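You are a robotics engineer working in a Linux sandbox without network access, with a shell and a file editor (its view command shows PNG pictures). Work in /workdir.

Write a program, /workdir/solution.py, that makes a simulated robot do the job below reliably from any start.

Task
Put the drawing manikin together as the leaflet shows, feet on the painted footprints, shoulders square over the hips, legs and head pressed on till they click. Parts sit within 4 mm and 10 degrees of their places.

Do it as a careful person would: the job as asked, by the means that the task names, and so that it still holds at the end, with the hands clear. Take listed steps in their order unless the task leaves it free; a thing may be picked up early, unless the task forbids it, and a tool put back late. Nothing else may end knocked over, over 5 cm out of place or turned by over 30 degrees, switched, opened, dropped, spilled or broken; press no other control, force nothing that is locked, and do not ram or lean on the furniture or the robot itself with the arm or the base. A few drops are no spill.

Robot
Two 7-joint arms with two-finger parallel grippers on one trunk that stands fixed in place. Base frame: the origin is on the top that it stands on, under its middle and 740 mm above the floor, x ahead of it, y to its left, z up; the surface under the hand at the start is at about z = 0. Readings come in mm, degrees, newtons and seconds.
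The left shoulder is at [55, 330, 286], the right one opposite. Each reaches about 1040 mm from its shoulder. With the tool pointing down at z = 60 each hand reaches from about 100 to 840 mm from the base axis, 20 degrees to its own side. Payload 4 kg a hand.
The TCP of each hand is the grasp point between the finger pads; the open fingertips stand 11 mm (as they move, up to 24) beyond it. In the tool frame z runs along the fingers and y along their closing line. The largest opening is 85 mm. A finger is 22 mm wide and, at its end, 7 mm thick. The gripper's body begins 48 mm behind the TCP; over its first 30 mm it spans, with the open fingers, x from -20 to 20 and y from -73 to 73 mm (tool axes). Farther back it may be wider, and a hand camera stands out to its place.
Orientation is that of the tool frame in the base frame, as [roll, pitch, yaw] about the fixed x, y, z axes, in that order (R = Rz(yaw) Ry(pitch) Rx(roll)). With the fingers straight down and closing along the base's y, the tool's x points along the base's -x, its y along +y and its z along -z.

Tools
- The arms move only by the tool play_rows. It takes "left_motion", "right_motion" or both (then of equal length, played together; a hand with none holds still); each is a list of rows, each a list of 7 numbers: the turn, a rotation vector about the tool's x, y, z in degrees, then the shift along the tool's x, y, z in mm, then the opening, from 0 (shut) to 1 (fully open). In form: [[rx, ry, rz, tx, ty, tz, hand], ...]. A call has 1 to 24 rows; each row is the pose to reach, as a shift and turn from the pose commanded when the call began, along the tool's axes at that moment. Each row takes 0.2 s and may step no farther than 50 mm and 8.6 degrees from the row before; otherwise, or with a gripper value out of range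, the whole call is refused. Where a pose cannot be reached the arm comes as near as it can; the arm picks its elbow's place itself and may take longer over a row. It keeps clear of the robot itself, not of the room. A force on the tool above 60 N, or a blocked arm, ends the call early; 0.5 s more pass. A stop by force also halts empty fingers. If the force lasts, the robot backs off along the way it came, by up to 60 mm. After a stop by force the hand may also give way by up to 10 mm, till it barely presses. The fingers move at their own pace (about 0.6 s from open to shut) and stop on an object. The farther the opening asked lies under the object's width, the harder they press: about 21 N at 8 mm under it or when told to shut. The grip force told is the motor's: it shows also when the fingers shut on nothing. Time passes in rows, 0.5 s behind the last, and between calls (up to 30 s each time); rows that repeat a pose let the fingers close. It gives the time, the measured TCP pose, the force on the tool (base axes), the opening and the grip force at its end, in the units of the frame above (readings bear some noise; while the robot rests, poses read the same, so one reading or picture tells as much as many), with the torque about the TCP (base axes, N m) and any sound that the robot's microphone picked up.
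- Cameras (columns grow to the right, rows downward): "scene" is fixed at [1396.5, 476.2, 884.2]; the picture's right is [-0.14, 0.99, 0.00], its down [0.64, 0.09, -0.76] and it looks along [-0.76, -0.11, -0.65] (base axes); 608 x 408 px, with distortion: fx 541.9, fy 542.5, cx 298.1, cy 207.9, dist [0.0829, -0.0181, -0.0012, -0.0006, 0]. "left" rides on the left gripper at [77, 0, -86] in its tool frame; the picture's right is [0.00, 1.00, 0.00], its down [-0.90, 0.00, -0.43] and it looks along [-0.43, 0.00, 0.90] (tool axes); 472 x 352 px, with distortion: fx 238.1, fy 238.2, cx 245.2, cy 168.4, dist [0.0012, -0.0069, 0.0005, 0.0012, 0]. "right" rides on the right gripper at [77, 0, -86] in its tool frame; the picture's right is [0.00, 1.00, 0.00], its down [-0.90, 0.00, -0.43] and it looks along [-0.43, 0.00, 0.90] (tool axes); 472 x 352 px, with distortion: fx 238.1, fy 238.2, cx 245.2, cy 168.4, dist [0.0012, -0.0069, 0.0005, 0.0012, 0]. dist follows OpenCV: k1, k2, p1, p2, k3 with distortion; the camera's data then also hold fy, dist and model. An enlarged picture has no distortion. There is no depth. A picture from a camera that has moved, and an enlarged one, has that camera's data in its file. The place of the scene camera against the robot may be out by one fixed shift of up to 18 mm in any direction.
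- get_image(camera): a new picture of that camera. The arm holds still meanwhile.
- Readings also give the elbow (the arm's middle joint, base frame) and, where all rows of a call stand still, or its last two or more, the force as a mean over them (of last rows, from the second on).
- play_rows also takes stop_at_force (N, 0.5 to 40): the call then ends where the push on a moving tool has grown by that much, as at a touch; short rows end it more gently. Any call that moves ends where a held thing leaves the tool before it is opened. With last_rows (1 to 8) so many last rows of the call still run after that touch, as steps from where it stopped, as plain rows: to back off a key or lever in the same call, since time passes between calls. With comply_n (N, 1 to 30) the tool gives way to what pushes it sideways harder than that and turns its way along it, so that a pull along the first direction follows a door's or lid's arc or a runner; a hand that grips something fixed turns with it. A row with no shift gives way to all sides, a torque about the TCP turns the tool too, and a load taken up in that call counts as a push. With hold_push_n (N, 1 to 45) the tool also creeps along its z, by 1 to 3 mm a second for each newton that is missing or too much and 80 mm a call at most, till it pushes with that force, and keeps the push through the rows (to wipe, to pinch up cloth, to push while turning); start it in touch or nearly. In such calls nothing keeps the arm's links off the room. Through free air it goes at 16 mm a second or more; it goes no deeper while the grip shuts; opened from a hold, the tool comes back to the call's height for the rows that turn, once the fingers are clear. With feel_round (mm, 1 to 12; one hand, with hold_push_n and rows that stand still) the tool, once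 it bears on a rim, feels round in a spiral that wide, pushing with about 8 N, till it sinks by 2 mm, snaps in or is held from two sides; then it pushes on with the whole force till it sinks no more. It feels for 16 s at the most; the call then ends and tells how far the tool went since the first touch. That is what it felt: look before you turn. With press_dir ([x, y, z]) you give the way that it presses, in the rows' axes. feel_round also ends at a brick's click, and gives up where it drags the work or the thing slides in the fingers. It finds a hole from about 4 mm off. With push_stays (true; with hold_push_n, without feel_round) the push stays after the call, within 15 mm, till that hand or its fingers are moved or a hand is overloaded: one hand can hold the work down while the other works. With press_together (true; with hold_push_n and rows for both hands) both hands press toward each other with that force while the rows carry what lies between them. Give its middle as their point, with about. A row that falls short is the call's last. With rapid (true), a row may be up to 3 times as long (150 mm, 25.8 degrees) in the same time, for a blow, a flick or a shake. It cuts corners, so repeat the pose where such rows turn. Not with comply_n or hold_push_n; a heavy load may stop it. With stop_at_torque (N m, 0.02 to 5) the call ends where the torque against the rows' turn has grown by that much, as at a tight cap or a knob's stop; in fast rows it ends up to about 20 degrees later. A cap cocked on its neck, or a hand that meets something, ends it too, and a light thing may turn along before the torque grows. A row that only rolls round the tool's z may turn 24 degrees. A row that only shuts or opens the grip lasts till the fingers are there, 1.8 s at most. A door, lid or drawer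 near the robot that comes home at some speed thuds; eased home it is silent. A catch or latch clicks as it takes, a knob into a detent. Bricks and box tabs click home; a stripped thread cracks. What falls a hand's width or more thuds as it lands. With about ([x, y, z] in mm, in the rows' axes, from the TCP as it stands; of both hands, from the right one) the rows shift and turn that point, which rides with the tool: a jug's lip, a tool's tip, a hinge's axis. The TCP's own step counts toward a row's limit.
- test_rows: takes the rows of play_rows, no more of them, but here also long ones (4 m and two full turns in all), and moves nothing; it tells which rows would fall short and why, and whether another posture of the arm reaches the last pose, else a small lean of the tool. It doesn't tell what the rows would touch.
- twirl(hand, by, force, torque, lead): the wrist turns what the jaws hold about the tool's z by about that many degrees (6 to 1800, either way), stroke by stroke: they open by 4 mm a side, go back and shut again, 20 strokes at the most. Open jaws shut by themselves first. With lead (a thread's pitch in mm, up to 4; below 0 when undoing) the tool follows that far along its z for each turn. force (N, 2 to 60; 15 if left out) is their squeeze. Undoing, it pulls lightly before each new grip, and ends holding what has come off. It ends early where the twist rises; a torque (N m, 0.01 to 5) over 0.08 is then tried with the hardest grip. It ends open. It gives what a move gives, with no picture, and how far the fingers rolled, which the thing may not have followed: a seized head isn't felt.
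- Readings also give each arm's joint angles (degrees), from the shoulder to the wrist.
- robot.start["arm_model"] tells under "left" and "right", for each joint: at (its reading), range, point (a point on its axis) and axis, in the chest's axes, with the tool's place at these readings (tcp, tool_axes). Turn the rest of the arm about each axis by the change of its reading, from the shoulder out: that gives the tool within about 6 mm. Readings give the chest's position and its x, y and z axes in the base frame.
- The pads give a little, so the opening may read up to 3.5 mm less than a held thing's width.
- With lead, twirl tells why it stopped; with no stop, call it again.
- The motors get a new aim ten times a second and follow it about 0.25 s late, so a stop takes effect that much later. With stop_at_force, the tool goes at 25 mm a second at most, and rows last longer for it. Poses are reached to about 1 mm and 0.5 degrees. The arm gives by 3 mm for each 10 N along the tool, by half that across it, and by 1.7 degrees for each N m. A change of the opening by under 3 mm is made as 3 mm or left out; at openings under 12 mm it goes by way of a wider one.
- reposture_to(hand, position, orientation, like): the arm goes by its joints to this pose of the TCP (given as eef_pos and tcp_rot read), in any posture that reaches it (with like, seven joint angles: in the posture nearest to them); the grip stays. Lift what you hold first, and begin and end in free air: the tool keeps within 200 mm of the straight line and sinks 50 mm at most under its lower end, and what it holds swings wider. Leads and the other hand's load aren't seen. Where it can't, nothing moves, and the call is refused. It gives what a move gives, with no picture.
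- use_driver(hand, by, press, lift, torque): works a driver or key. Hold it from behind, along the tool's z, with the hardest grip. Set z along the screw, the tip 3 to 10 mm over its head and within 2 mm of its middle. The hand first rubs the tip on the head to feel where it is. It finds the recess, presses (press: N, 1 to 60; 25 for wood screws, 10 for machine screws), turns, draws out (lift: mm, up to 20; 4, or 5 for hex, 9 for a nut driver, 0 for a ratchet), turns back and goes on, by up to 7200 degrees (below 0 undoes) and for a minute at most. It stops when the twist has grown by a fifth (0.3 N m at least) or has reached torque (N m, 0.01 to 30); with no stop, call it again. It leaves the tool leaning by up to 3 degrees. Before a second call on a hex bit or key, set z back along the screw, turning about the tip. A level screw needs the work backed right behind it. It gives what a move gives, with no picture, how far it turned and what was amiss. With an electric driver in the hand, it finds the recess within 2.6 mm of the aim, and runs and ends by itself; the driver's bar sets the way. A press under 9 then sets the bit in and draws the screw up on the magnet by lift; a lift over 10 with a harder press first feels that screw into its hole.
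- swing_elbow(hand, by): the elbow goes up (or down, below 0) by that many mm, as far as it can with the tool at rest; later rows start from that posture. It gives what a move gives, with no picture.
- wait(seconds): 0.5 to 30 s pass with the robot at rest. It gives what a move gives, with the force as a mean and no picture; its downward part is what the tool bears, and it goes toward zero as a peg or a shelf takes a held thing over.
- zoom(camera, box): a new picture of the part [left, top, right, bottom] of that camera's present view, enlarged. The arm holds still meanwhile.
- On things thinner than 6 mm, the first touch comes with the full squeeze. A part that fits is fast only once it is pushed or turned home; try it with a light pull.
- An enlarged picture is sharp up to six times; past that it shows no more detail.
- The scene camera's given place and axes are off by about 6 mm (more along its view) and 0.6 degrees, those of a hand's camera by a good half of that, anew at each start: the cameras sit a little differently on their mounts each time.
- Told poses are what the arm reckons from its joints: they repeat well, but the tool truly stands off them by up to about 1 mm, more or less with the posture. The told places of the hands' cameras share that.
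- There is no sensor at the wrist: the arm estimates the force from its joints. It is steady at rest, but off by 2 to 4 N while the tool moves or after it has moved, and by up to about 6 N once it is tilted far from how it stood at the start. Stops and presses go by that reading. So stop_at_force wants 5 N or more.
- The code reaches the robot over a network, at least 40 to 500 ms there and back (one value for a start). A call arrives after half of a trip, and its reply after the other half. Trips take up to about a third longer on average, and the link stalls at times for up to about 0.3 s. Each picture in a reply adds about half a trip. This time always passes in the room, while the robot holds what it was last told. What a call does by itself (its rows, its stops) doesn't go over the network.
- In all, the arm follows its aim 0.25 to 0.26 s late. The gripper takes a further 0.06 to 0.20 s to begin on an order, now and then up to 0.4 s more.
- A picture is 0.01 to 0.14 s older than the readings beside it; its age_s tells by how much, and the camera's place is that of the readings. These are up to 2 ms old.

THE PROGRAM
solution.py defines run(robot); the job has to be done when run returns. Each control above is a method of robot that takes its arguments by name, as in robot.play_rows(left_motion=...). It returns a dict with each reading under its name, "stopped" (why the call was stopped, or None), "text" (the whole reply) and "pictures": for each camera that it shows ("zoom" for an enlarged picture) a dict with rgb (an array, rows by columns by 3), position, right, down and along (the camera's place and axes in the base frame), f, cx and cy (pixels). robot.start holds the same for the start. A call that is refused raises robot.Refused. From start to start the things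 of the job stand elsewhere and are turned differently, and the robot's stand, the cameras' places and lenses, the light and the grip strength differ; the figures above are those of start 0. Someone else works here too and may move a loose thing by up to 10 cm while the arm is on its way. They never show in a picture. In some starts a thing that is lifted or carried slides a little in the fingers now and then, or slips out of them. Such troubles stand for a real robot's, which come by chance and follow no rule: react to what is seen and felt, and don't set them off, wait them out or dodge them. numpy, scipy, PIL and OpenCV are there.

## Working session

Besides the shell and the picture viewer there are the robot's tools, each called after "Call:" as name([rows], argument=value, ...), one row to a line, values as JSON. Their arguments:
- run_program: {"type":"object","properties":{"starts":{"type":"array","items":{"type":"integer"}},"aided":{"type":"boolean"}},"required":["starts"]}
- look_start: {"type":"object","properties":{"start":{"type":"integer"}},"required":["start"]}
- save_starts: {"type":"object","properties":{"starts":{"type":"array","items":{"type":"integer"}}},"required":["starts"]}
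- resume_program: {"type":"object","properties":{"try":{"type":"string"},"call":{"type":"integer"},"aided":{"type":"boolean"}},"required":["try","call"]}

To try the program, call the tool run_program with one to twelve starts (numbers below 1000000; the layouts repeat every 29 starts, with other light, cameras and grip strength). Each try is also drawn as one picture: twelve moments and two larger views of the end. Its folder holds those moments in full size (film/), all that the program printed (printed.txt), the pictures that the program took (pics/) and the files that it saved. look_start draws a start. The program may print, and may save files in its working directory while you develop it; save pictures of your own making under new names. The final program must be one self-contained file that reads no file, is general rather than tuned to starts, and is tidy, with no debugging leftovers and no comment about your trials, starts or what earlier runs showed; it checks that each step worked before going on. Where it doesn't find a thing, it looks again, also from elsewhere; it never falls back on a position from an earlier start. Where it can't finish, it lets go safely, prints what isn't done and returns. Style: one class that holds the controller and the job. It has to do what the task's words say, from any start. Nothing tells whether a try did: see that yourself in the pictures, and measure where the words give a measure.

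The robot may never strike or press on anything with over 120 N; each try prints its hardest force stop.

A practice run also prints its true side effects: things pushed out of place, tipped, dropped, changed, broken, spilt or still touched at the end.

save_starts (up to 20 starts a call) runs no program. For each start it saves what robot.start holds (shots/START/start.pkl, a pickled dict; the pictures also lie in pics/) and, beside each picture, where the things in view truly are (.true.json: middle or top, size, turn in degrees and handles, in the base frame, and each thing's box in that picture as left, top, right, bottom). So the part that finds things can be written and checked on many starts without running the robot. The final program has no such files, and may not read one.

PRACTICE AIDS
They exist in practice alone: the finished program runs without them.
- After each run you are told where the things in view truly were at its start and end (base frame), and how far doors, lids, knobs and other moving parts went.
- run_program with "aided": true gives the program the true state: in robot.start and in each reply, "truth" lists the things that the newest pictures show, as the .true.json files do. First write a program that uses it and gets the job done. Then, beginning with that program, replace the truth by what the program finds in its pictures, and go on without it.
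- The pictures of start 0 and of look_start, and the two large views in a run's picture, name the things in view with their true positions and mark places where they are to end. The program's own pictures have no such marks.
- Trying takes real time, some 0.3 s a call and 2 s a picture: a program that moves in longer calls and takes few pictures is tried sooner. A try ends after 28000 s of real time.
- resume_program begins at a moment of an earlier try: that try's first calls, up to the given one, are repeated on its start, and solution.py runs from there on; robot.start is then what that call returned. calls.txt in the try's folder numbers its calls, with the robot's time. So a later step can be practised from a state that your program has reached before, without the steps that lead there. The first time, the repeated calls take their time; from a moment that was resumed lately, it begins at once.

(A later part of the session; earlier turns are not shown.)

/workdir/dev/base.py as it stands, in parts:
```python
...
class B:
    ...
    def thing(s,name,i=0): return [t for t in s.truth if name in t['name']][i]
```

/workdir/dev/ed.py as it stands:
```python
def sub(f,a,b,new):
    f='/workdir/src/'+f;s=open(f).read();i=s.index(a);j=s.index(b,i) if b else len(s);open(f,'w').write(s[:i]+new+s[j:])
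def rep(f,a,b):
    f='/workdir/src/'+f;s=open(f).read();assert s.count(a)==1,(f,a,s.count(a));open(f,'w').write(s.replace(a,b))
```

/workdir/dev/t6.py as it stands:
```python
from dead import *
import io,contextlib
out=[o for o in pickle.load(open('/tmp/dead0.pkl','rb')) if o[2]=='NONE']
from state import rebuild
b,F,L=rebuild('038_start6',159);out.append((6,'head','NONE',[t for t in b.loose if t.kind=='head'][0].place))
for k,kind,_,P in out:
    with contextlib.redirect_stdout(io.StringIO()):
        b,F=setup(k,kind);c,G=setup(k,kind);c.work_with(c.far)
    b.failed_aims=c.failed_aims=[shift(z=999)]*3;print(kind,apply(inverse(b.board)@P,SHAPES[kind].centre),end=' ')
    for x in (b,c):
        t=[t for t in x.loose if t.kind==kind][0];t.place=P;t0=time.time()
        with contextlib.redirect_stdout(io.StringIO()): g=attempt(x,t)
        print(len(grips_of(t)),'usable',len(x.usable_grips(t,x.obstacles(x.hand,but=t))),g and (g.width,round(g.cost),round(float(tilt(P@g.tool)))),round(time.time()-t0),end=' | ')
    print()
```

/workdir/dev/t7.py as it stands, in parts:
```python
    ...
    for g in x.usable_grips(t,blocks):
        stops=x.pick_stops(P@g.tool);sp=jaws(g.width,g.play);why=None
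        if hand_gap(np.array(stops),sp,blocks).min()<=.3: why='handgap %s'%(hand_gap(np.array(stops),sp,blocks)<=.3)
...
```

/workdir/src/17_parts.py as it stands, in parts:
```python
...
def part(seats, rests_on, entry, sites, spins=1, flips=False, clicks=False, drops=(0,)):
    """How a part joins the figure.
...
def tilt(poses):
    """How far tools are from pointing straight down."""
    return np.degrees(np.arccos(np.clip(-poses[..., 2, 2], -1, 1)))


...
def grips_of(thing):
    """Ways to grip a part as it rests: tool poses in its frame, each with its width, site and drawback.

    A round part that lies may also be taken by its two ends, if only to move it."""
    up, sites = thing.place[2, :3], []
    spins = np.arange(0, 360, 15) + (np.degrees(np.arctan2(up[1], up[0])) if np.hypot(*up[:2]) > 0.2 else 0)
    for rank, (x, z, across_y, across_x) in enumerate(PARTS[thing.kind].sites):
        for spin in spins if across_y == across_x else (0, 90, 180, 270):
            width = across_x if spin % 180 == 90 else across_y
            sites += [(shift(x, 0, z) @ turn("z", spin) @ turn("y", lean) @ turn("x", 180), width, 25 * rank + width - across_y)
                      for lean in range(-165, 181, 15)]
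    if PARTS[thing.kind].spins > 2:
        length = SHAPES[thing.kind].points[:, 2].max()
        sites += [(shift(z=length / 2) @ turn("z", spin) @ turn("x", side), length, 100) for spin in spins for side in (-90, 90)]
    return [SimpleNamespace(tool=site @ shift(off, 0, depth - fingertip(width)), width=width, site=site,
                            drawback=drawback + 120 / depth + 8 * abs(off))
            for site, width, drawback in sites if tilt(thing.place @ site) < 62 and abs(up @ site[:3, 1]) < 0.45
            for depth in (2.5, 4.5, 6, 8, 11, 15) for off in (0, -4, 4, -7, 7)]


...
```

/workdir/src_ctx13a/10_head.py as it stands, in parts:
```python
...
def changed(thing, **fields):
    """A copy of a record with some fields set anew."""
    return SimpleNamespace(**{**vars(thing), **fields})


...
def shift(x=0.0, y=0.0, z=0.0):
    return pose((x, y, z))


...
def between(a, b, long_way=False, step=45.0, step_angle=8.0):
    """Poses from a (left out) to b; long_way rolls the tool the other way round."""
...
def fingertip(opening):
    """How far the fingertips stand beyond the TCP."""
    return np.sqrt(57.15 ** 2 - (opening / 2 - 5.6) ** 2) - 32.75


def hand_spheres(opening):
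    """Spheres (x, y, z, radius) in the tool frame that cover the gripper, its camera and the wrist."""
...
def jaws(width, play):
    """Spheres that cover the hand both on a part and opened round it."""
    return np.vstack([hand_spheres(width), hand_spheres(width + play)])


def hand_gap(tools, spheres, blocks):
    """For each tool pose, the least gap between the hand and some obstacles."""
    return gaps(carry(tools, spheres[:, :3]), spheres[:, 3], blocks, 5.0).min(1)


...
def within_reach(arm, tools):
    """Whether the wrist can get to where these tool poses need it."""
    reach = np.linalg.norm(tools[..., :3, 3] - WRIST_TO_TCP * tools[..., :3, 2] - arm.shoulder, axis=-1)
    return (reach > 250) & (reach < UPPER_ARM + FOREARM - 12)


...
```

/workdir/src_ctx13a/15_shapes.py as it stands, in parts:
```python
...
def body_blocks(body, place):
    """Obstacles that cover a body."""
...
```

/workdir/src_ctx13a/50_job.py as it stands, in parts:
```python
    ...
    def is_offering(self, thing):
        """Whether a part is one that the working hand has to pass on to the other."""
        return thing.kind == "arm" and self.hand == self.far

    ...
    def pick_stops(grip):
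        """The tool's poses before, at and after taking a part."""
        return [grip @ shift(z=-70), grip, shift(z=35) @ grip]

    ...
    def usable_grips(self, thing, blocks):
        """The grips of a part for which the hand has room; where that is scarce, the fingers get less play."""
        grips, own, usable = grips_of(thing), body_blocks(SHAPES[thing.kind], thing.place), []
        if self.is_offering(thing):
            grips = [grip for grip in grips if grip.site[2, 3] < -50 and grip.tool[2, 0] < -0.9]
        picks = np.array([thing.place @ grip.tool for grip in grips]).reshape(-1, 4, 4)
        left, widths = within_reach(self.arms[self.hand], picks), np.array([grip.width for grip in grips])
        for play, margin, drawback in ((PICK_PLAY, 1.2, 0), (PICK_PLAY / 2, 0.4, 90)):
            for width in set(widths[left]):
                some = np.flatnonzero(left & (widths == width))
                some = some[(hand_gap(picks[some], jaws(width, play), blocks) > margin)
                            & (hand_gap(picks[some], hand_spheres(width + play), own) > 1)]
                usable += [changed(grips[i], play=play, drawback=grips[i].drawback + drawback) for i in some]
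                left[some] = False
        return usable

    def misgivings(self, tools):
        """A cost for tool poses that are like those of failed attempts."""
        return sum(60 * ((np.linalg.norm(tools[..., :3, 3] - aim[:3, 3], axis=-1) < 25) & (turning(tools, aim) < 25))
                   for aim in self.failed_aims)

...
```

```bash
cd /workdir; for d in runs/02[5-9]* runs/03[0-8]*; do f=$d/detail.txt; [ -f $f ] || f=$d/printed.txt; echo "$(basename $d): $(grep -c thud $f) thuds; $(grep -E '^(Trying|Giving|The |Not )' $f | sed 's/Trying again: the//' | cut -c1-40 | uniq -c | tr -s ' ' | tr '\n' ';' | cut -c1-260)"; done; grep -v FAKE /tmp/blind_a.txt | cut -c1-200
```

```text
025_start175: 0 thuds;  1 The manikin is put together.;
025_start176: 1 thuds;  1 arm is not where it was.; 14 Trying again: no arm is to be found.; 1 arm is not where it was.; 1 arm has left the fingers.; 1 arm finds no way there.; 1 The manikin is put together.;
025_start182: 0 thuds;  3 seat of the arm is not where it was.; 1 arm is not where it was.; 1 Giving up: too many attempts have failed;
025_start184: 0 thuds;  2 The leg doesn't show clearly on its seat; 1 leg has fallen off.; 3 arm finds no way there.; 1 leg has fallen off.; 1 arm finds no way there.; 1 leg is not where it was.; 2 The leg doesn't show clearly on its seat; 3 seat of the hips is not where it was.; 1 
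025_start185: 0 thuds;  8 arm finds no way there.; 1 The manikin is put together.;
025_start186: 0 thuds;  3 arm finds no way there.; 2 re is no place to set the head down.; 1 The manikin is put together.;
026_start182: 0 thuds; 
027_start182: 0 thuds; 
028_start182: 0 thuds; 
029_start182: 0 thuds; 
030_start174: 0 thuds;  1 arm is not where it was.; 7 Trying again: no arm is to be found.; 1 arm is not where it was.; 12 Trying again: no arm is to be found.; 1 Giving up: too many attempts have failed;
030_start177: 0 thuds;  1 arm finds no way there.; 1 The manikin is put together.;
031_start174: 0 thuds;  1 The manikin is put together.;
032_start178: 1 thuds;  1 neck has left the fingers.; 1 neck can't be brought to its place.; 1 The manikin is put together.;
032_start179: 0 thuds;  1 arm finds no way there.; 1 hand can't get at the head.; 1 The manikin is put together.;
032_start180: 0 thuds;  1 The manikin is put together.;
032_start183: 0 thuds;  3 arm finds no way there.; 1 The manikin is put together.;
032_start188: 0 thuds;  1 The manikin is put together.;
032_start189: 0 thuds;  1 The manikin is put together.;
033_start191: 0 thuds;  1 arm finds no way there.; 1 The manikin is put together.;
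033_start193: 0 thuds;  1 The manikin is put together.;
033_start194: 0 thuds;  1 arm finds no way there.; 1 The manikin is put together.;
033_start195: 1 thuds;  1 arm has not stayed on its seat.; 1 Giving up: too many attempts have failed;
033_start196: 0 thuds;  1 The manikin is put together.;
033_start197: 0 thuds;  1 The manikin is put together.;
033_start198: 0 thuds;  1 arm finds no way there.; 1 hand has no room to take the leg.; 2 arm finds no way there.; 1 hand has no room to take the leg.; 2 arm finds no way there.; 1 hand has no room to take the leg.; 1 Trying again: enough.; 1 Giving up: the arm is caught on somethin
033_start199: 0 thuds;  1 seat of the leg is not where it was.; 2 hand can't get at the head.; 1 The manikin is put together.;
033_start200: 0 thuds;  1 The manikin is put together.;
033_start201: 0 thuds;  1 The manikin is put together.;
033_start202: 1 thuds;  1 arm has not stayed on its seat.; 1 arm is turned otherwise than it seemed.; 1 hand met something on its way to the ar; 1 Giving up: too many attempts have failed;
035_start0: 0 thuds;  1 Trying again: DROPPED on purpose.; 1 fingers missed the arm.; 1 arm has not stayed on its seat.; 3 arm finds no way there.; 1 hand can't get at the arm.; 1 seat of the head is not where it was.; 1 The manikin is put together.;
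035_start2: 0 thuds;  1 Trying again: DROPPED on purpose.; 1 hand has no room to take the neck.; 1 The manikin is put together.;
035_start5: 0 thuds;  1 seat of the hips is not where it was.; 1 arm has left the fingers.; 1 arm finds no way there.; 4 arm is not where it was.; 1 hand can't get at the head.; 1 The manikin is put together.;
036_start5: 0 thuds; 
037_start203: 0 thuds;  1 The manikin is put together.;
037_start206: 0 thuds;  1 The manikin is put together.;
037_start210: 1 thuds;  1 ball has left the fingers.; 1 The manikin is put together.;
037_start216: 1 thuds;  2 hips has left the fingers.; 1 Trying again: no hips is to be found.; 1 The manikin is put together.;
037_start221: 0 thuds;  1 The manikin is put together.;
037_start224: 0 thuds;  1 The manikin is put together.;
037_start227: 0 thuds;  1 arm finds no way there.; 1 The manikin is put together.;
037_start231: 0 thuds;  1 fingers missed the head.; 1 head is not where it was.; 1 The manikin is put together.;
038_start1: 3 thuds;  1 Trying again: DROPPED on purpose hips.; 1 Trying again: DROPPED on purpose neck.; 1 Trying again: DROPPED on purpose head.; 1 head doesn't go onto its seat.; 1 arm finds no way there.; 1 head doesn't go onto its seat.; 1 The manikin is put together.;
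038_start14: 1 thuds;  1 Trying again: DROPPED on purpose leg.; 1 Trying again: DROPPED on purpose ball.; 1 arm finds no way there.; 1 Trying again: DROPPED on purpose arm.; 1 The manikin is put together.;
038_start17: 2 thuds;  1 Trying again: DROPPED on purpose leg.; 1 arm finds no way there.; 1 Trying again: DROPPED on purpose hips.; 2 arm finds no way there.; 1 Trying again: DROPPED on purpose chest.; 1 The manikin is put together.;
038_start19: 2 thuds;  1 Trying again: DROPPED on purpose hips.; 1 Trying again: DROPPED on purpose ball.; 1 Trying again: DROPPED on purpose arm.; 1 The manikin is put together.;
038_start6: 3 thuds;  1 Trying again: DROPPED on purpose leg.; 1 Trying again: DROPPED on purpose hips.; 1 seat of the hips is not where it was.; 1 Trying again: DROPPED on purpose neck.; 1 fingers missed the head.; 1 head is not where it was.; 10 hand has no room to take the head
038_start9: 2 thuds;  1 Trying again: DROPPED on purpose ball.; 1 Trying again: DROPPED on purpose arm.; 1 Trying again: DROPPED on purpose neck.; 1 The manikin is put together.;
The manikin is put together.
END 397.1 cpu 144 rep 40 seated 9
grip neck None; grip neck None; Trying again: the hand has no room to take the neck.
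grip neck None; grip neck None; Trying again: the hand has no room to take the neck.
grip neck None; grip neck None; Trying again: the hand has no room to take the neck.
The manikin is put together.
END 435.3 cpu 172 rep 45 seated 9
/tmp/built_13821.py:1010: UserWarning: Gimbal lock detected. Setting third angle to zero since it is not possible to uniquely determine all angles.
  reply = getattr(self.robot, name)(**arguments)
The manikin is put together.
END 363.4 cpu 150 rep 22 seated 9
```

```bash
cd /workdir/dev; grep -n "pick_stops\|shift(z=-70)\|shift(z=-55)\|\.play\b" ../src/*.py | cut -c1-170; grep -n -B8 -A3 "fingers missed" ../runs/037_start231/detail.txt | cut -c1-200
```

```text
../src/30_motion.py:349:        return self.play(hand, between(self.tool(hand), goal, step=step), opening, **options)
../src/30_motion.py:352:        return self.play(hand, [self.tool(hand)], opening)
../src/30_motion.py:361:        reply = self.play(hand, path + path[-1:], opening)
../src/50_job.py:60:    def pick_stops(grip):
../src/50_job.py:62:        return [grip @ shift(z=-70), grip, shift(z=35) @ grip]
../src/50_job.py:69:        return [shift(*goal.aside, 22) @ above, above, tool, tool @ shift(z=-55)]
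../src/50_job.py:136:            first = weighted_entries(self.pick_stops(thing.place @ grip.tool), jaws(grip.width, grip.play))
../src/50_job.py:208:        stops = self.pick_stops(thing.place @ grip.tool)
../src/50_job.py:210:        return stops, self.path_test(self.hand, stops, self.obstacles(self.hand, but=thing), jaws(grip.width, grip.play))
../src/50_job.py:216:        hand, opening = self.hand, grip.width + grip.play
../src/50_job.py:223:        stops = self.pick_stops(thing.place @ grip.tool)
../src/50_job.py:224:        path = between(self.tool(hand), stops[1] @ shift(z=-55), step=5)
../src/50_job.py:225:        self.play(hand, path + between(path[-1], stops[1], step=5), stop_at_force=9)
../src/50_job.py:244:                self.play(hand, [first @ shift(y=side * aside)] * 3, stop_at_force=9)
../src/50_job.py:247:            self.play(hand, [shift(z=z) @ gripped for z in (*range(1, 12), *range(12, 37, 3))], stop_at_force=7)
../src/50_job.py:250:            self.set_grip(hand, grip.width + grip.play)
../src/50_job.py:251:        self.line(hand, first @ shift(z=-70), step=20)
../src/50_job.py:259:        self.stand_off(hand, stops[0], joined([thing]).points, passable, grip.width + grip.play)
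../src/50_job.py:350:        self.play(self.hand, path, hold_push_n=force, press_dir=(-self.tool(self.hand)[2, :3]).tolist(), **options)
../src/50_job.py:365:        self.play(hand, between(self.tool(hand), stops[1], step=5) + [stops[1]], stop_at_force=8)
../src/50_job.py:380:        self.line(hand, self.tool(hand) @ shift(z=-55), step=15)
../src/60_main.py:64:        self.play(hand, between(self.tool(hand), moved @ self.tool(hand), step_angle=3))
242- 577.6 play l 3  [665.4 463.8 190.5] q [151 -52 144  55  28  81 110] F [-0.4 -0.3  1.8] w 40.8 0.2 
243- 579.4 repo l 0  [665.3 438.7 310.4] q [161 -47 156  37  18  98 117] F [-0.7 -0.4 -0.2] w 40.8 0.1 
244- 581.5 play l 7  [711.  447.3 108.5] q [155 -62 143  49  33  77 109] F [0.7 0.6 0.9] w 40.8 0.0 
245-       fit confirm 103 ['head'] [-0.2 -0.5 -0. ] [ 0.  -0.  -1.1] 0.76
246- 586.5 play l 15 {'stop_at_force': 9} [709.9 448.   40.2] q [154 -67 143  53  36  70 107] F [ 0.  -0.1  0.9] w 40.8 0.1 
247- 587.8 play l 1  [709.6 448.   40.8] q [154 -67 143  53  36  70 107] F [ 0.4 -0.2  0.6] w 0.0 26.7 
248- 589.2 play l 1  [709.6 448.   40.7] q [154 -67 143  53  36  70 107] F [0.4 0.  0.8] w 41.5 0.1 
249- 590.7 play l 4  [710.  446.7 108.9] q [155 -62 142  48  34  78 109] F [0.3 0.2 1.7] w 41.5 0.0 
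250:Trying again: the fingers missed the head.
251-===== grip head 12 ('cost', 33, 'width', 27, 'at', array([ 0. , -0. , 27.9]), 'z', array([-0.,  0., -1.]), 'y', array([-0.7,  0.7,  0. ]), 'tilt', 0) 1.2
252- 593.7 play l 5  [683.6 483.3 124.3] q [148 -60 136  55  38  77 139] F [ 1.8 -0.6  1.5] w 41.5 0.0 
253-       identify 105 [ 269. -101.   31.] ['head'] -> None 0.6
```

```bash
cd /workdir/dev; python3 - <<'EOF'
from ed import *
f='50_job.py'
rep(f,'''    def pick_stops(grip):
        """The tool's poses before, at and after taking a part."""
        return [grip @ shift(z=-70), grip, shift(z=35) @ grip]
''','''    def pick_stops(thing, grip):
        """The tool's poses before, at and after taking a part."""
        tool = thing.place @ grip.tool
        return [tool @ shift(z=-grip.run_up), tool, shift(z=35) @ tool]
''')
sub(f,'''        """The grips of a part for which the hand has room; where''','''    def misgivings''','''        """The grips of a part for which the hand has room; where that is scarce, with less play and a shorter run-up."""
        grips, own, usable = grips_of(thing), body_blocks(SHAPES[thing.kind], thing.place), []
        if self.is_offering(thing):
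            grips = [grip for grip in grips if grip.site[2, 3] < -50 and grip.tool[2, 0] < -0.9]
        picks = np.array([thing.place @ grip.tool for grip in grips]).reshape(-1, 4, 4)
        left, widths = within_reach(self.arms[self.hand], picks), np.array([grip.width for grip in grips])
        for play, margin, run_up, drawback in ((PICK_PLAY, 1.2, 70, 0), (PICK_PLAY / 2, 0.4, 70, 90), (PICK_PLAY / 2, 0.4, 35, 180)):
            for width in set(widths[left]):
                some = np.flatnonzero(left & (widths == width))
                some = some[(hand_gap(picks[some], jaws(width, play), blocks) > margin)
                            & (hand_gap(picks[some], hand_spheres(width + play), own) > 1)]
                some = some[hand_gap(picks[some] @ shift(z=-run_up), jaws(width, play), blocks) > margin]
                usable += [changed(grips[i], play=play, run_up=run_up, drawback=grips[i].drawback + drawback) for i in some]
                left[some] = False
        return usable

''')
rep(f,'self.pick_stops(thing.place @ grip.tool), jaws','self.pick_stops(thing, grip), jaws')
rep(f,'''        stops = self.pick_stops(thing.place @ grip.tool)
        self.aim''','''        stops = self.pick_stops(thing, grip)
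        self.aim''')
rep(f,'''        stops = self.pick_stops(thing.place @ grip.tool)
        path = between(self.tool(hand), stops[1] @ shift(z=-55), step=5)''','''        stops = self.pick_stops(thing, grip)
        path = between(self.tool(hand), stops[0] @ shift(z=0.2 * grip.run_up), step=5)''')
rep(f,'first @ shift(z=-70)','first @ shift(z=-grip.run_up)')
EOF
sed -i 's/x.pick_stops(P@g.tool)/x.pick_stops(t,g)/' t7.py; OMP_NUM_THREADS=1 python3 t7.py 2>&1 | tail -12;OMP_NUM_THREADS=1 python3 t6.py 2>&1 | tail
```

```text
 [-175.  175.]
 [   2.  145.]
 [-175.  175.]
 [-117.  117.]
 [-175.  175.]]
right ((36.4, 18, 'room 22 [250.  80.  72.] 0'), 1)
right ((36.4, 18, 'room 46 [ 40.  30. 229.] 0'), 1)
right ((36.4, 18, 'room 20 [0. 0. 5.] 0'), 3)
left ((27.0, 16, 'no posture'), 18)
left ((36.4, 18, 'room 22 [250.  80.  72.] 0'), 1)
left ((36.4, 18, 'room 46 [ 40.  30. 229.] 0'), 1)
left ((36.4, 18, 'room 20 [0. 0. 5.] 0'), 3)
head [288.2 164.3  13.4] 1980 usable 0 None 1 | 1980 usable 4 (np.float64(36.4), 493, 17) 2 | 
neck [223.4 160.2   7.5] 2160 usable 0 None 1 | 2160 usable 0 None 1 | 
neck [  9.4 162.4   7.5] 2160 usable 13 (np.float64(12.0), 347, 0) 4 | 2160 usable 0 None 0 | 
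neck [339.2 161.    7.5] 2160 usable 0 None 0 | 2160 usable 1 None 1 | 
chest [ 192.8 -157.2   41.2] 0 usable 0 None 0 | 0 usable 0 None 0 | 
chest [56.9  5.8 60.6] 0 usable 0 None 0 | 0 usable 0 None 0 | 
chest [294.3 174.7  26.2] 480 usable 36 None 3 | 480 usable 0 None 0 | 
head [188.2 111.7  23.3] 1980 usable 5 (np.float64(36.4), 559, 18) 3 | 1980 usable 23 (np.float64(36.4), 570, 18) 2 | 
```

```bash
cd /workdir; sed -n 318,364p runs/038_start1/detail.txt | cut -c1-260;  grep -v FAKE /tmp/blind_a.txt | cut -c1-200 | tail -n +9
```

```text
 757.0 play r 1  [ 280.  -224.3   38. ] q [-122  -34 -151  136   -8   22   68] F [-0.6 -0.8 -0.1] w 26.4 35.6 
 761.6 play r 20 {'stop_at_force': 7} [ 280.3 -224.2   74.7] q [-118  -28 -146  134   -4   30   66] F [-0.9 -2.9 -0.3] w 26.4 35.6 
 763.5 play r 6  [ 335.3 -104.4  202. ] q [-119  -16 -148  111  -10   56   65] F [-1.  -1.1  0. ] w 26.4 35.8 
 764.7 play r 1  [ 335.3 -104.5  201.9] q [-119  -16 -148  111  -10   56   65] F [-1.  -1.3  0.2] w 39.6 0.0 ['heard: thud']
Trying again: DROPPED on purpose head.
 767.3 play r 7  [ 358.7 -230.9  402.7] q [-120   -8 -144   85   12   96   67] F [-0.2 -2.7 -1.4] w 39.6 0.1 
 768.8 play r 2  [ 358.8 -230.8  402.6] q [-120   -8 -144   85   12   96   67] F [-0.3 -2.8 -1.2] w 84.8 0.0 
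       fit measure_seat 126 ['chest', 'neck'] [0.3 0.9 0.1] [ 0.1 -0.  -0.4] 0.63
       fit inspect 126 ['head'] [-0.1 -0.1 -1. ] [ 0.8 -1.   0. ] 0.37
       fit inspect 126 ['head'] [ -0.   -0.2 -11.5] [ 2.1  0.  -0.3] 0.41
 774.5 play r 6  [335.9 -45.4 292.2] q [-114  -15 -149   93   -8   74   56] F [-0.4 -1.2  0. ] w 84.8 0.2 
       identify 128 [158. -97.  20.] [] -> ('head', array([ 160. , -100.1,   26.8]), [0.58, 0.32, -0.75], 1.82) 1.6
===== grip head 12 ('cost', 243, 'width', 27, 'at', array([15.4,  3.8, 19. ]), 'z', array([-1. , -0.2, -0. ]), 'y', array([-0.2,  1. ,  0. ]), 'tilt', 50) 3.4
 790.5 play r 2  [335.9 -44.9 310.7] q [-113  -14 -149   91   -8   77   56] F [-1.2 -2.4 -0.7] w 41.2 0.0 
 793.0 repo r 0  [407.1 -62.8  92. ] q [-107  -53 -160   90   27   66   39] F [ 1.7 -2.1 -0.3] w 41.2 0.0 
 796.9 play r 16  [307.7 -32.5  83.6] q [ -99  -66 -148   72    3   92   29] F [ 2.3 -3.7 -1. ] w 41.2 0.1 
 800.7 play r 16  [288.2  10.9  97.7] q [ -98  -64 -148   66    0   96   26] F [ 0.8 -3.7 -0.8] w 41.2 0.0 
 802.5 play r 2  [331.1   8.2  96.5] q [-102  -66 -148   62    2   97   29] F [ 0.4 -3.3 -0.2] w 41.2 0.1 
       identify 130 [ 160. -100.   27.] ['head'] -> ('head', array([157. , -98.9,  23.8]), [0.92, -0.39, -0.04], 1.68) 3.6
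       identify 131 [ 265. -167.   20.] [] -> None 0.1
       identify 132 [293. -82.  20.] [] -> None 0.3
       identify 133 [207. -80.  20.] [] -> None 0.3
       fit confirm 134 ['head'] [0.1 2.8 0.8] [ 3.6 -0.8  1. ] 0.81
===== grip head 12 ('cost', 176, 'width', 27, 'at', array([-12.3,  -1.5,  22.3]), 'z', array([ 1. ,  0.1, -0.3]), 'y', array([-0.1,  1. ,  0. ]), 'tilt', 21) 3.2
 819.7 repo r 0  [357.2 -40.   93.8] q [-102  -61 -159   79   23   83   64] F [ 1.6 -3.   0.1] w 41.2 0.1 
 822.9 repo r 0  [ 262.5 -122.2   86.3] q [-104  -48 -132  106  -23   71   95] F [ 0.1 -4.  -1. ] w 41.2 0.0 
 826.0 repo r 0  [ 334.3 -104.1  130.1] q [-106  -35 -105  131  -69   60  126] F [-0.4  0.2 -0.5] w 41.2 0.0 
 827.0 play r 2  [ 334.2 -104.4  101.7] q [-110  -39 -109  134  -76   59  133] F [-0.6 -0.7  0.1] w 41.2 0.0 
       fit confirm 135 ['head'] [-0.   0.1  0. ] [ 1.7 -0.5 -1.6] 0.49
 835.8 play r 15 {'stop_at_force': 9} [337.4 -79.1  36.5] q [-114  -50 -118  136  -94   62  143] F [-0.2 -0.7  0.3] w 41.2 0.0 
 837.1 play r 1  [337.7 -79.1  36.9] q [-114  -50 -118  136  -94   62  143] F [ 0.6 -0.1  0.3] w 26.4 36.0 
 841.7 play r 20 {'stop_at_force': 7} [337.6 -79.5  72.6] q [-111  -44 -114  134  -86   60  136] F [-1.1 -0.8 -1. ] w 26.4 35.4 
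 852.9 play r 7  [337.3 -80.6 250.4] q [-84 -23 -87 118 -51  66  98] F [ 0.3  0.2 -0.5] w 26.4 36.0 
 855.1 repo r 0  [ 376.4 -171.6  316.1] q [-96 -23 -95  96 -24  82  86] F [ 0.3 -1.8  0.2] w 26.4 35.8 
 857.2 repo r 0  [ 363.6 -248.4  317.1] q [-103  -36 -109   90    2   92   76] F [ 0.8 -3.5  0.2] w 26.4 35.7 
 859.3 repo r 0  [ 404.1 -273.   370.1] q [-110  -49 -123   83   28  100   66] F [ 0.9 -4.7 -1.1] w 26.4 35.9 
 860.3 play r 2  [ 403.7 -273.4  343.5] q [-111  -51 -124   85   26   98   65] F [ 1.5 -4.7 -0.9] w 26.4 35.5 
       fit measure_seat 137 ['chest', 'neck'] [ 0.2 -2.1 -0.6] [ 0.1 -0.1 -1.7] 0.91
 865.7 play r 3  [ 361.6 -264.9  327.1] q [-106  -51 -124   90   23   99   59] F [ 2.2 -5.7 -0.4] w 26.4 35.7 
       fit measure_seat 139 ['chest', 'neck'] [-0.  0.  0.] [-0.  -0.  -0.2] 0.74
       fit measure_seat 139 ['chest', 'neck'] [-0.   0.1  0.2] [ 0. -0. -0.] 0.71
 873.0 play r 6 {'stop_at_force': 8} [ 360.4 -264.8  305.1] q [-106  -53 -124   91   21   96   57] F [ 2.1 -5.  -0.2] w 26.4 35.6 
 874.7 play r 8 {'stop_at_force': 7} [ 361.2 -265.3  301.5] q [-106  -53 -124   91   21   96   57] F [ 0.8 -6.1 -0.4] w 26.4 35.4 ["stopped in row 5 (right hand): the force on the tool changed by as much as was asked; the commanded pose now lies on the row's l
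 891.9 play r 2 {'hold_push_n': 11, 'feel_round': 4} [ 360.8 -265.2  301.5] q [-105  -54 -122   92   20   95   59] F [ 3.5 -6.3  5. ] w 26.4 35.5 ['the right tool went since the first touch: [-0.6, 0.2, -0.1]']
 896.4 play r 19 {'hold_push_n': 11} [ 361.  -265.3  301.3] q [-105  -55 -122   91   20   95   59] F [ 2.4 -4.6 13.1] w 26.4 36.4 
 897.7 play r 3  [ 360.9 -265.6  322.7] q [-105  -52 -120   90   21   97   62] F [ 1.6 -5.7 -0.7] w 26.4 35.8 
Trying again: the head doesn't go onto its seat.
  reply = getattr(self.robot, name)(**arguments)
The manikin is put together.
END 363.4 cpu 150 rep 22 seated 9
```

```bash
ps aux | grep blind.py | head -3; grep -c END /tmp/blind_a.txt; tail -c 600 /tmp/blind_a.txt; which py-spy
```

```text
agent    14466  0.0  0.0   4324  2664 ?        S    13:31   0:00 grep blind.py
3
ents)
-- 24 grip leg None; FAKE seated leg [-0.  0. -1.] -0.0
grip leg None; grip leg None; FAKE set down leg [-181.1   58.8   10. ] [ 0. -0.  1.]
FAKE seated leg [-0.  -0.1 -1. ] -0.0
grip hips (134, 30); FAKE seated hips [-0. -0. -1.] -0.0
FAKE seated ball [ 0.  0. -1.] 120.0
FAKE seated chest [-0.  0. -1.] -0.0
FAKE seated arm [-0. -0. -1.] 0.0
FAKE seated arm [-0. -0. -1.] 0.0
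grip neck (230, 30); plan stand_off ['neck'] 3 10; plan stand_off ['neck'] 3 11; FAKE seated neck [ 0.  0. -1.] -0.0
FAKE seated head [-0. -0. -1.] 60.0
The manikin is put together.
END 363.4 cpu 150 rep 22 seated 9which: no py-spy in (/usr/local/sbin:/usr/local/bin:/usr/sbin:/usr/bin:/sbin:/bin)
```

```bash
cd /workdir/dev; pkill -f blind.py; python3 - <<'EOF'
from ed import *
f='17_parts.py'
rep(f,'''    return [SimpleNamespace(tool=site @ shift(off, 0, depth - fingertip(width)), width=width, site=site,
                            drawback=drawback + 120 / depth + 8 * abs(off))
            for site, width, drawback in sites if tilt(thing.place @ site) < 62 and abs(up @ site[:3, 1]) < 0.45
''','''    slope = max(0.45, 0.1 + min(abs(up @ site[:3, 1]) for site, _, _ in sites))
    return [SimpleNamespace(tool=site @ shift(off, 0, depth - fingertip(width)), width=width, site=site,
                            drawback=drawback + 120 / depth + 8 * abs(off))
            for site, width, drawback in sites if tilt(thing.place @ site) < 62 and abs(up @ site[:3, 1]) < slope
''')
EOF
OMP_NUM_THREADS=1 python3 t6.py 2>&1 | tail -4
(OMP_NUM_THREADS=1 nohup python3 blind.py "[2,10,16,0,5,8,11,14,17,19,21,23,27,1,24]" > /tmp/blind_a.txt 2>&1 &);(OMP_NUM_THREADS=1 nohup python3 blind.py "[6,12,25,3,7,9,13,15,18,20,22,26,28,62]" > /tmp/blind_b.txt 2>&1 &); cat ../src/20_vision.py
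```

```text
chest [ 192.8 -157.2   41.2] 420 usable 416 (33.8, 268, 51) 9 | 420 usable 416 (33.8, 189, 51) 2 | 
chest [56.9  5.8 60.6] 420 usable 78 (56.6, 295, 32) 2 | 420 usable 54 (56.6, 344, 42) 1 | 
chest [294.3 174.7  26.2] 480 usable 36 None 3 | 480 usable 0 None 0 | 
head [188.2 111.7  23.3] 1980 usable 5 (np.float64(36.4), 559, 18) 3 | 1980 usable 23 (np.float64(36.4), 570, 18) 2 | 


# ---------------------------------------------------------------- pictures

# How warmth and brightness tend to drop across the outline of each tone.
EDGE_SIGNS = {"light": (1, 0), "dark": (1, -0.5), "steel": (-0.5, 0), "black": (0, -1), "white": (-1, 1),
              "grey": (-1, 0), "hole": (0, -1), "crease": (0, 0)}


def tints(colours):
    """Log ratios of red to green and of green to blue."""
    return -np.diff(np.log(colours + 4), axis=-1)


def read_view(picture, camera):
    """A picture with its camera's pose; hiders and load will list what stands in the way."""
    image = cv2.GaussianBlur(picture["rgb"].astype(np.float32), (0, 0), 0.8)
    return SimpleNamespace(image=image, camera=camera, f=picture["f"], centre=np.array([picture["cx"], picture["cy"]]),
                           size=np.array(image.shape[1::-1]), hiders=[], load=[])


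def shrunk(view, factor):
    image = cv2.resize(view.image, None, fx=factor, fy=factor, interpolation=cv2.INTER_AREA)
    return changed(view, image=image, f=view.f * factor, centre=(view.centre + 0.5) * factor - 0.5,
                   size=np.array(image.shape[1::-1]))


def project(view, points):
    """Pixels and depths of points."""
    local = (points - view.camera[:3, 3]) @ view.camera[:3, :3]
    depth = np.maximum(local[..., 2], 1.0)
    return local[..., :2] / depth[..., None] * view.f + view.centre, depth


def on_level(view, pixels, height):
    """The points at a height that show at some pixels."""
    rays = (pixels - view.centre) / view.f @ view.camera[:3, :2].T + view.camera[:3, 2]
    return view.camera[:3, 3] + rays * (height - view.camera[2, 3]) / np.minimum(rays[..., 2:], -0.05)


def in_frame(view, pixels, border=0.0):
    return ((pixels >= border) & (pixels <= view.size - 1 - border)).all(-1)


def sample(image, pixels):
    """Values of an image at a two-dimensional array of pixels."""
    return cv2.remap(image, pixels.astype(np.float32), None, cv2.INTER_LINEAR, borderMode=cv2.BORDER_REPLICATE)


def hidden(view, points, body, place, grow):
    """Which points a body, grown by so much, hides from the camera."""
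    back = inverse(place)
    eye, points = apply(back, view.camera[:3, 3]), apply(back, points)
    result, rays = np.zeros(len(points), bool), unit(points - eye)
    for piece in body.pieces:
        middle = piece.points.mean(0)
        reach = np.linalg.norm(piece.points - middle, axis=1).max() + abs(grow)
        open_ones = np.flatnonzero(~result & (np.linalg.norm(np.cross(rays, middle - eye), axis=1) < reach))
        slope = (points[open_ones] - eye) @ piece.planes[:, :3].T
        slope[np.abs(slope) < 1e-9] = 1e-9
        crossing = (grow - piece.planes[:, 3] - piece.planes[:, :3] @ eye) / slope
        enters = np.where(slope < 0, crossing, 0.0).max(1)
        result[open_ones] = enters < np.where(slope > 0, crossing, 1.0).min(1)
    return result


def in_sight(view, points):
    """Which points are in the picture and behind nothing else that is known."""
    pixels, depth = project(view, points)
    seen = in_frame(view, pixels, 3) & (depth > 20)
    for body, place, grow in view.hiders:
        seen[seen] = ~hidden(view, points[seen], body, place, grow)
    return seen


def outline(view, body, place, spacing=1.0):
    """Points on the edges that a body shows, with their pixels, outward normals and piece or mark."""
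    found, lifts = [], [np.zeros(3)] * len(body.pieces) + [place[:3, :3] @ m.lift for m in body.marks]
    for owner, item in enumerate(body.pieces + body.marks):
        loop = apply(place, item.points)
        pixels, depth = project(view, loop)
        order = cv2.convexHull(pixels.astype(np.float32), returnPoints=False)[:, 0]
        loop, pixels, depth = (a[np.r_[order, order[0]]] for a in (loop, pixels, depth))
        sides = np.diff(pixels, axis=0)
        run = np.r_[0, np.cumsum(np.linalg.norm(sides, axis=1) + 1e-6)]
        step = max(3.0, spacing * view.f / depth.mean(), run[-1] / 250)
        stops = np.arange(step / 2, run[-1], step)
        side = np.searchsorted(run, stops) - 1
        share = (stops - run[side]) / np.diff(run)[side]
        share = share * depth[side] / (share * depth[side] + (1 - share) * depth[side + 1])
        points = loop[side] + share[:, None] * (loop[side + 1] - loop[side])
        normals, plain = unit(sides[side])[:, ::-1] * (1, -1), np.ones(len(side), bool)
        if lifts[owner].any():
            sunk = project(view, points + lifts[owner])[0] - project(view, points)[0]
            plain = (sunk * normals).sum(1) > -1.2 * view.f / depth.mean()
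            plain &= unit(view.camera[:3, 3] - loop[0]) @ unit(lifts[owner]) > 0.3
        found.append(np.column_stack([points, normals, np.full(len(side), owner)])[plain])
    found = np.vstack(found)
    found = found[in_sight(view, found[:, :3])]
    found = found[~hidden(view, found[:, :3] + np.array(lifts)[found[:, 5].astype(int)], body, place, -0.15)]
    pixels, depth = project(view, found[:, :3])
    owners, signs = found[:, 5].astype(int), np.array([EDGE_SIGNS[item.tone] for item in body.pieces + body.marks])
    return SimpleNamespace(points=found[:, :3], pixels=pixels, normals=found[:, 3:5], owners=owners,
                           signs=signs[owners], scale=view.f / depth)


def find_edges(view, line, reach):
    """For outline points, how many mm outward the best edge within reach lies, and how far to trust it."""
    span = max(2.5, reach * np.median(line.scale))
    step = max(0.5, span / 14)
    offsets = np.arange(-np.ceil(span / step) - 2, np.ceil(span / step) + 3) * step
    across = line.pixels[:, None] + offsets[:, None] * line.normals[:, None]
    sideways = line.normals[:, None, ::-1] * (1.5, -1.5)
    colours = sum(sample(view.image, across + s * sideways) for s in (-1, 0, 1)) / 3
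    drop = colours[:, :-4] - colours[:, 4:] if step < 0.8 else colours[:, 1:-3] - colours[:, 3:-1]
    drop /= 25 + colours.mean((1, 2), keepdims=True)
    tint = tints(colours + 8)
    fading = tint[:, :-4] - tint[:, 4:]
    contrast = np.hypot(np.abs(drop).mean(2), 1.5 * np.linalg.norm(fading, axis=2))
    expected = line.signs[:, :1] * (fading @ (1, 0.5)) / 0.06 + line.signs[:, 1:] * drop.mean(2) / 0.15
    fitting = (1 + np.clip(expected, -0.85, 2))[:, 1:-1]
    offsets, inner = offsets[3:-3], contrast[:, 1:-1]
    peaks = (inner >= contrast[:, :-2]) & (inner >= contrast[:, 2:])
    merit = peaks * np.sqrt(inner) * fitting * np.exp(-0.5 * (offsets / span) ** 2)
    best, rows = merit.argmax(1), np.arange(len(merit))
    before, top, after = (contrast[rows, best + i] for i in range(3))
    fine = np.clip(0.5 * (after - before) / np.maximum(2 * top - before - after, 1e-6), -0.5, 0.5)
    misses = (offsets[best] + fine * step) / line.scale
    trust = peaks.any(1) * np.clip(top / 0.12 - 0.25, 0, 1) * np.minimum(fitting[rows, best] / 2, 1)
    return misses, trust * in_sight(view, line.points + misses[:, None] * line.normals @ view.camera[:3, :2].T)


def edge_equations(view, body, place, reach):
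    """Weighted outline points: how each one's edge moves as the point does, and how far it has to."""
    line = outline(view, body, place, max(1.0, reach / 2))
    if len(line.points) < 3:
        return np.empty((0, 3)), np.empty((0, 3)), np.empty(0)
    misses, trust = find_edges(view, line, reach)
    slant = ((line.pixels - view.centre) * line.normals).sum(1) / view.f
    pulls = np.column_stack([line.normals, -slant]) @ view.camera[:3, :3].T
    blur = np.hypot(0.12, 0.5 / line.scale)
    weights = np.sqrt(trust) / (1 + (misses / np.maximum(blur, reach / 3)) ** 2) / (3 * blur)
    return line.points, pulls * weights[:, None], misses * weights


def fit(views, body, pivot, doubt, widest=4.0, start=None):
    """The motion that lays a body's outline on the edges in the pictures, sought at first so many mm round it.

    doubt tells how far (mm, degrees) the body may be out along and about the axes of the pose pivot."""
    stiffness = 1 / (np.array(doubt, float) * ((1,) * 3 + (np.pi / 180,) * 3)) ** 2
    pivot = squared(pivot)
    moved = np.eye(4) if start is None else inverse(pivot) @ start @ pivot
    for reach in [*np.geomspace(widest, 0.5, int(3 * np.log(widest / 0.5)) + 2), 0.5]:
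        place = pivot @ moved @ inverse(pivot)
        numbers = np.r_[moved[:3, 3], Rotation.from_matrix(moved[:3, :3]).as_rotvec()]
        points, pulls, misses = map(np.concatenate, zip(*(edge_equations(v, body, place, reach) for v in views)))
        pulls = pulls @ pivot[:3, :3]
        rows = np.hstack([pulls, np.cross(apply(inverse(pivot), points) - moved[:3, 3], pulls)])
        step = np.linalg.solve(rows.T @ rows + np.diag(stiffness), rows.T @ misses - stiffness * numbers)
        moved = pose(moved[:3, 3] + step[:3], Rotation.from_rotvec(step[3:]).as_matrix() @ moved[:3, :3])
    return squared(pivot @ moved @ inverse(pivot))


def on_edges(view, body, place):
    """How many mm of a body's outline a view shows, if that is enough to judge by, and how many of them lie on edges."""
    line = outline(view, body, place)
    each = np.maximum(1.0, 3 / line.scale)
    if each.sum() <= 17:
        return 0.0, 0.0
    misses, trust = find_edges(view, line, 1.2)
    return each.sum(), each @ ((trust > 0.15) & (np.abs(misses) < np.hypot(0.45, 0.9 / line.scale)))


def agreement(views, body, place, expected=0.0):
    """The least share of a body's outline that lies on edges, over the views that show enough of it.

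    Of outline that the views were expected to show, in mm, but that is hidden, a third counts as found."""
    shown, found = np.array([on_edges(view, body, place) for view in views]).T
    whole = np.maximum(shown, expected)
    return min((found + (whole - shown) / 3)[shown > 0] / whole[shown > 0], default=0.0)


def evidence(views, body, place):
    """How many mm more of a body's outline lie on edges than off them."""
    return sum(2 * found - shown for shown, found in (on_edges(view, body, place) for view in views))


def best_fit(views, body, pivot, doubt, reach, enough, others=()):
    """As fit, but tried from other starts too, and anew from all round the result till the agreement is enough.

    Also tells that agreement."""
    nudges = 1.5 * np.vstack([np.diag(doubt), -np.diag(doubt)])
    nudges = pivot @ motions(nudges[np.abs(nudges).max(1) > 3.5]) @ inverse(pivot)
    best, starts = (np.eye(4), -1.0), [np.eye(4), *others]
    expected = [on_edges(view, body, np.eye(4))[0] for view in views]
    while best[1] < enough and starts:
        fits = [fit(views, body, pivot, doubt, reach, start) for start in starts]
        moved, share = max(((m, agreement(views, body, m, expected)) for m in fits), key=lambda pair: pair[1])
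        if share < best[1] + 0.04:
            break
        best, starts = (moved, share), [moved @ nudge for nudge in nudges]
    return best
```

```bash
cd /workdir; cat src/25_detect.py; sed -n 1,60p src/15_shapes.py; cat dev/build.py
```

```text
# ---------------------------------------------------------------- finding things

def paint(view, points, canvas, value=1):
    """Fills on a canvas what a convex set of points covers."""
    local = apply(inverse(view.camera), points)
    front, back = local[local[:, 2] > 10], local[local[:, 2] <= 10]
    if len(front):
        share = (front[:, None, 2:] - 10) / (front[:, None, 2:] - back[:, 2:])
        local = np.vstack([front, (front[:, None] + share * (back - front[:, None])).reshape(-1, 3)])
        pixels = (local[:, :2] / local[:, 2:] * view.f + view.centre).astype(np.float32)
        cv2.fillConvexPoly(canvas, np.round(8 * cv2.convexHull(pixels)).astype(np.int32), value, cv2.LINE_8, 3)
    return canvas


def blank(view):
    return np.zeros(view.size[::-1], np.uint8)


def silhouette(view, body, place):
    """A canvas with 1 where a body shows light wood, 2 for dark wood and 3 for anything else."""
    canvas, eye = blank(view), apply(inverse(place), view.camera[:3, 3])
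    for piece in sorted(body.pieces, key=lambda p: -np.linalg.norm(p.points.mean(0) - eye)):
        paint(view, apply(place, piece.points), canvas, {"light": 1, "dark": 2}.get(piece.tone, 3))
    return canvas


def disc(radius):
    size = 2 * int(round(radius)) + 1
    return cv2.getStructuringElement(cv2.MORPH_ELLIPSE, (size, size))


def uncovered(view):
    """Where no hider shows in a view."""
    covered = blank(view)
    for body, place, grow in view.hiders:
        distance = np.linalg.norm(apply(place, body.centre) - view.camera[:3, 3])
        covered |= cv2.dilate(silhouette(view, body, place), disc(min((2 * grow / distance + 0.004) * view.f, 20)))
    return covered == 0


def border_pairs(corners, gap, warmer, brighter=0.0, spacing=40.0):
    """Pairs of points just inside and outside a flat outline, and how the inner one should differ."""
    found, middle = [], corners.mean(0)
    for a, b in zip(corners, np.roll(corners, -1, 0)):
        count, along = int(np.linalg.norm(b - a) / spacing) + 1, unit(b - a)
        inward = gap * unit(middle - a - along * (along @ (middle - a)))
        found += [(*(p + inward), *(p - inward), warmer, brighter)
                  for p in a + (np.arange(count)[:, None] + 0.5) / count * (b - a)]
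    return np.array(found)


def board_pairs(gap):
    """Pairs of points that tell the grey board from the table, and the plinth and the rack from the board."""
    pairs = [border_pairs(rectangle(10, 380, 150), gap, -1),
             border_pairs(apply(PLINTH_ON_BOARD, oval(15, 61)[::2]), gap, 1, -0.3)]
    on_rack = [apply(RACK_ON_BOARD, [(0, 0, z), (x, y, z)]) for z in (40, 70, 100) for x, y in CIRCLE[::8] * (45 + gap)]
    return np.vstack(pairs + [(*inner, *outer, 1, -0.3) for inner, outer in on_rack])


def leaflet_pairs(gap):
    return border_pairs(apply(LEAFLET_LEAN, [(-210, 0, 0), (210, 0, 0), (210, 0, 297), (-210, 0, 297)]), gap, -1, 0.5, 25)


def best_stand(views, pairs, around, spans, steps):
    """The pose, shifted and turned on the level from a given one, at which pairs of points differ as they should.

    Also tells the share of all pairs that do so there."""
    xs, ys, yaws = (np.arange(-span, span + 0.01, step) for span, step in zip(spans, steps))
    shifts = np.stack(np.meshgrid(xs, ys, [0]), -1).reshape(-1, 1, 3) @ around[:3, :3].T
    scores = np.zeros((len(yaws), len(shifts)))
    for view in views:
        logs = np.log(view.image + 10)
        looks = np.dstack([logs[..., 0] - logs[..., 2], logs.mean(2)])
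        looks[~uncovered(view)] = np.nan
        looks[[0, -1]] = looks[:, [0, -1]] = np.nan
        for score, yaw in zip(scores, yaws):
            inner, outer = (sample(looks, project(view, apply(around @ turn("z", yaw), points) + shifts)[0])
                            for points in (pairs[:, :3], pairs[:, 3:6]))
            score += np.nansum(np.tanh(((inner - outer) * pairs[:, 6:]).sum(2) / 0.12), 1)
    i, j = np.unravel_index(scores.argmax(), scores.shape)
    return pose(shifts[j, 0]) @ around @ turn("z", yaws[i]), scores[i, j] / len(pairs)


def board_top(view, board):
    """Where a view looks at the inner part of the board."""
    return paint(view, apply(board, rectangle(10, 373, 143)), blank(view)) > 0


def wood_maps(view, board, grey):
    """How surely each pixel shows light and dark wood (1) or bare table or board (-1); grey is the board's tint."""
    tint = tints(view.image) - grey
    limit = np.where(board_top(view, board)[..., None], (0.11, 0.14), (0.155, 0.245))
    limit = limit * (170 / np.clip(view.image[..., 1:2], 40, None)) ** 0.35
    wood = np.clip(((tint - limit) / 0.03).max(2), -1, 1)
    wood *= np.clip((view.image.mean(2) - 10) / 20, 0, 1) * np.clip((254 - view.image[..., 1]) / 6, 0, 1)
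    wood *= uncovered(view) * paint(view, apply(board, TABLE), blank(view))
    light = np.clip((tint @ (-1.2, 1) + 0.015) / 0.06, 0, 1)
    return np.dstack([np.minimum(wood, wood * share) for share in (light, 1 - light)]).astype(np.float32)


def wood_patches(view, maps):
    """The patches of wood, largest first, each with its mask, its area and its corners on the ground."""
    scale = view.f / project(view, on_level(view, view.size / 2, 20))[1]
    wood = cv2.morphologyEx((maps.sum(2) > 0.3).astype(np.uint8), cv2.MORPH_OPEN, disc(1.4 * scale))
    count, labels, stats, middles = cv2.connectedComponentsWithStats(cv2.dilate(wood, disc(1.5 * scale)))
    patches = []
    for i in range(1, count):
        mask, middle = (labels == i) & (wood > 0), on_level(view, middles[i], 20)
        corners = stats[i, :2] + stats[i, 2:4] * np.array([(0, 0), (0, 1), (1, 0), (1, 1)])
        patches.append(SimpleNamespace(mask=mask, pixel=middles[i], middle=middle, corners=on_level(view, corners, 20),
                                       area=mask.sum() * (project(view, middle)[1] / view.f) ** 2))
    return sorted((patch for patch in patches if patch.area > 16), key=lambda patch: -patch.area)


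def slide(view, maps, body, place, reach):
    """Shifts a body on the level, by up to so many pixels, to where it covers most wood.

    Tells its pose, the wood that it covers and its size, both in pixels."""
    canvas = silhouette(view, body, place)
    x, y, width, height = cv2.boundingRect(canvas)
    if not width:
        return place, 0.0, 1.0
    template = (canvas[y:y + height, x:x + width, None] == (1, 2)).astype(np.float32)
    window = cv2.copyMakeBorder(maps, *[reach] * 4, cv2.BORDER_CONSTANT)[y:y + height + 2 * reach, x:x + width + 2 * reach]
    _, most, _, at = cv2.minMaxLoc(cv2.matchTemplate(window, template, cv2.TM_CCORR))
    centre = apply(place, body.centre)
    moved = on_level(view, project(view, centre)[0] + at - reach, centre[2])
    return pose(moved - centre) @ place, most, max(template.sum(), 1.0)


@cache
def rest_poses(kind):
    """The poses, round its centre, in which a part can rest on a level top, with the height of its centre."""
    body = SHAPES[kind]
    planes = ConvexHull(body.points - body.centre).equations
    downs, heights = planes[:, :3], -planes[:, 3]
    balanced = ((downs * heights[:, None]) @ downs.T - heights).max(1) < 0.05
    steady = np.flatnonzero(balanced & (downs[:, 2] < 0.9) & (heights < 72))
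    poses = []
    for i in steady[np.argsort(heights[steady])]:
        if all(angle_between(same[:3, :3] @ downs[i], -other[2, :3]) > 25 for other in poses for same in symmetries(kind)):
            axes = Rotation.align_vectors([-UP], [downs[i]])[0].as_matrix()
            poses.append(pose((0, 0, heights[i]), axes) @ pose(-body.centre))
    turned_poses = []
    for rest in poses:
        for place in (turn("z", yaw) @ rest for yaw in range(0, 360, 15)):
            if all(difference(kind, place, other) > 11 for other in turned_poses[-24:]):
                turned_poses.append(place)
    return turned_poses


def difference(kind, a, b):
    """The angle between two poses of a part, as far as it shows."""
    if PARTS[kind].spins > 2:
        angle = angle_between(a[:3, 2], b[:3, 2])
        return min(angle, 180 - angle) if PARTS[kind].flips else angle
    return turning(a @ np.array(symmetries(kind)), b).min()


def settled(body, place, ground):
    """Where a body comes to rest when it is let down; ground gives the heights under points."""
    for _ in range(6):
        points, centre = apply(place, body.points), apply(place, body.centre)
        arms = points - centre
        lifts = np.column_stack([np.ones(len(arms)), arms[:, 1], -arms[:, 0]])
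        step = linprog((1, 0, 0), -lifts, points[:, 2] - ground(points), bounds=[(None, None)] + [(-0.1, 0.1)] * 2).x
        place = pose(centre + step[0] * UP, Rotation.from_rotvec((*step[1:], 0)).as_matrix()) @ pose(-centre) @ place
    return place


# ---------------------------------------------------------------- shapes

AROUND = np.radians(np.arange(5.625, 360, 11.25))
CIRCLE = np.column_stack([np.cos(AROUND), np.sin(AROUND)])
SQUARISH = 2.73


def oval(z, a, b=None, power=2.0, at=(0, 0)):
    """A level circle, or a squarish oval with half axes a and b."""
    flat = np.sign(CIRCLE) * np.abs(CIRCLE) ** (2 / power) * (a, b or a) * 1.003 + at
    return np.column_stack([flat, np.full(len(flat), z)])


def rectangle(z, a, b, corner=0.0, at=(0, 0)):
    """A level rectangle with half sides a and b and rounded corners."""
    flat = np.sign(CIRCLE) * (a - corner, b - corner) + CIRCLE * corner + at
    flat = flat if corner else flat[::8]
    return np.column_stack([flat, np.full(len(flat), z)])


def solid(tone, *rings):
    """A convex piece spanned by rings of points. Its tone is a key of EDGE_SIGNS."""
    points = np.vstack(rings)
    hull = ConvexHull(points)
    return SimpleNamespace(tone=tone, points=points[hull.vertices], planes=np.unique(hull.equations.round(4), axis=0),
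                           volume=hull.volume)


def turned(tone, *profile, at=(0, 0)):
    """A convex piece turned about z, from pairs of height and radius."""
    return solid(tone, *(oval(z, radius, at=at) for z, radius in profile))


def peg(base, top, at=(0, 0)):
    return turned("steel", (base, 3), (top - 1, 3), (top, 2), at=at)


def mark(tone, ring, lift=0.05):
    """A line on a level face; lift leads from it up, or down, to the open air."""
    return SimpleNamespace(tone=tone, points=ring, lift=np.array([0, 0, lift]))


def form(pieces, marks=()):
    """A body made of convex pieces, with the marks that show on its faces."""
    centre = np.average([p.points.mean(0) for p in pieces], 0, [p.volume for p in pieces])
    return SimpleNamespace(pieces=pieces, marks=list(marks), points=np.vstack([p.points for p in pieces]), centre=centre)


def joined(things):
    """One body, in the base frame, of several things as they stand."""
    pieces, marks = [], []
    for thing in things:
        back = inverse(thing.place)
        pieces += [changed(p, points=apply(thing.place, p.points), planes=p.planes @ back)
                   for p in SHAPES[thing.kind].pieces]
        marks += [changed(m, points=apply(thing.place, m.points), lift=thing.place[:3, :3] @ m.lift)
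                  for m in SHAPES[thing.kind].marks]
    return form(pieces, marks)
import glob,sys
open(sys.argv[1] if len(sys.argv)>1 else '/workdir/solution.py','w').write(''.join(open(f).read() for f in sorted(glob.glob('/workdir/src/*.py'))))
```

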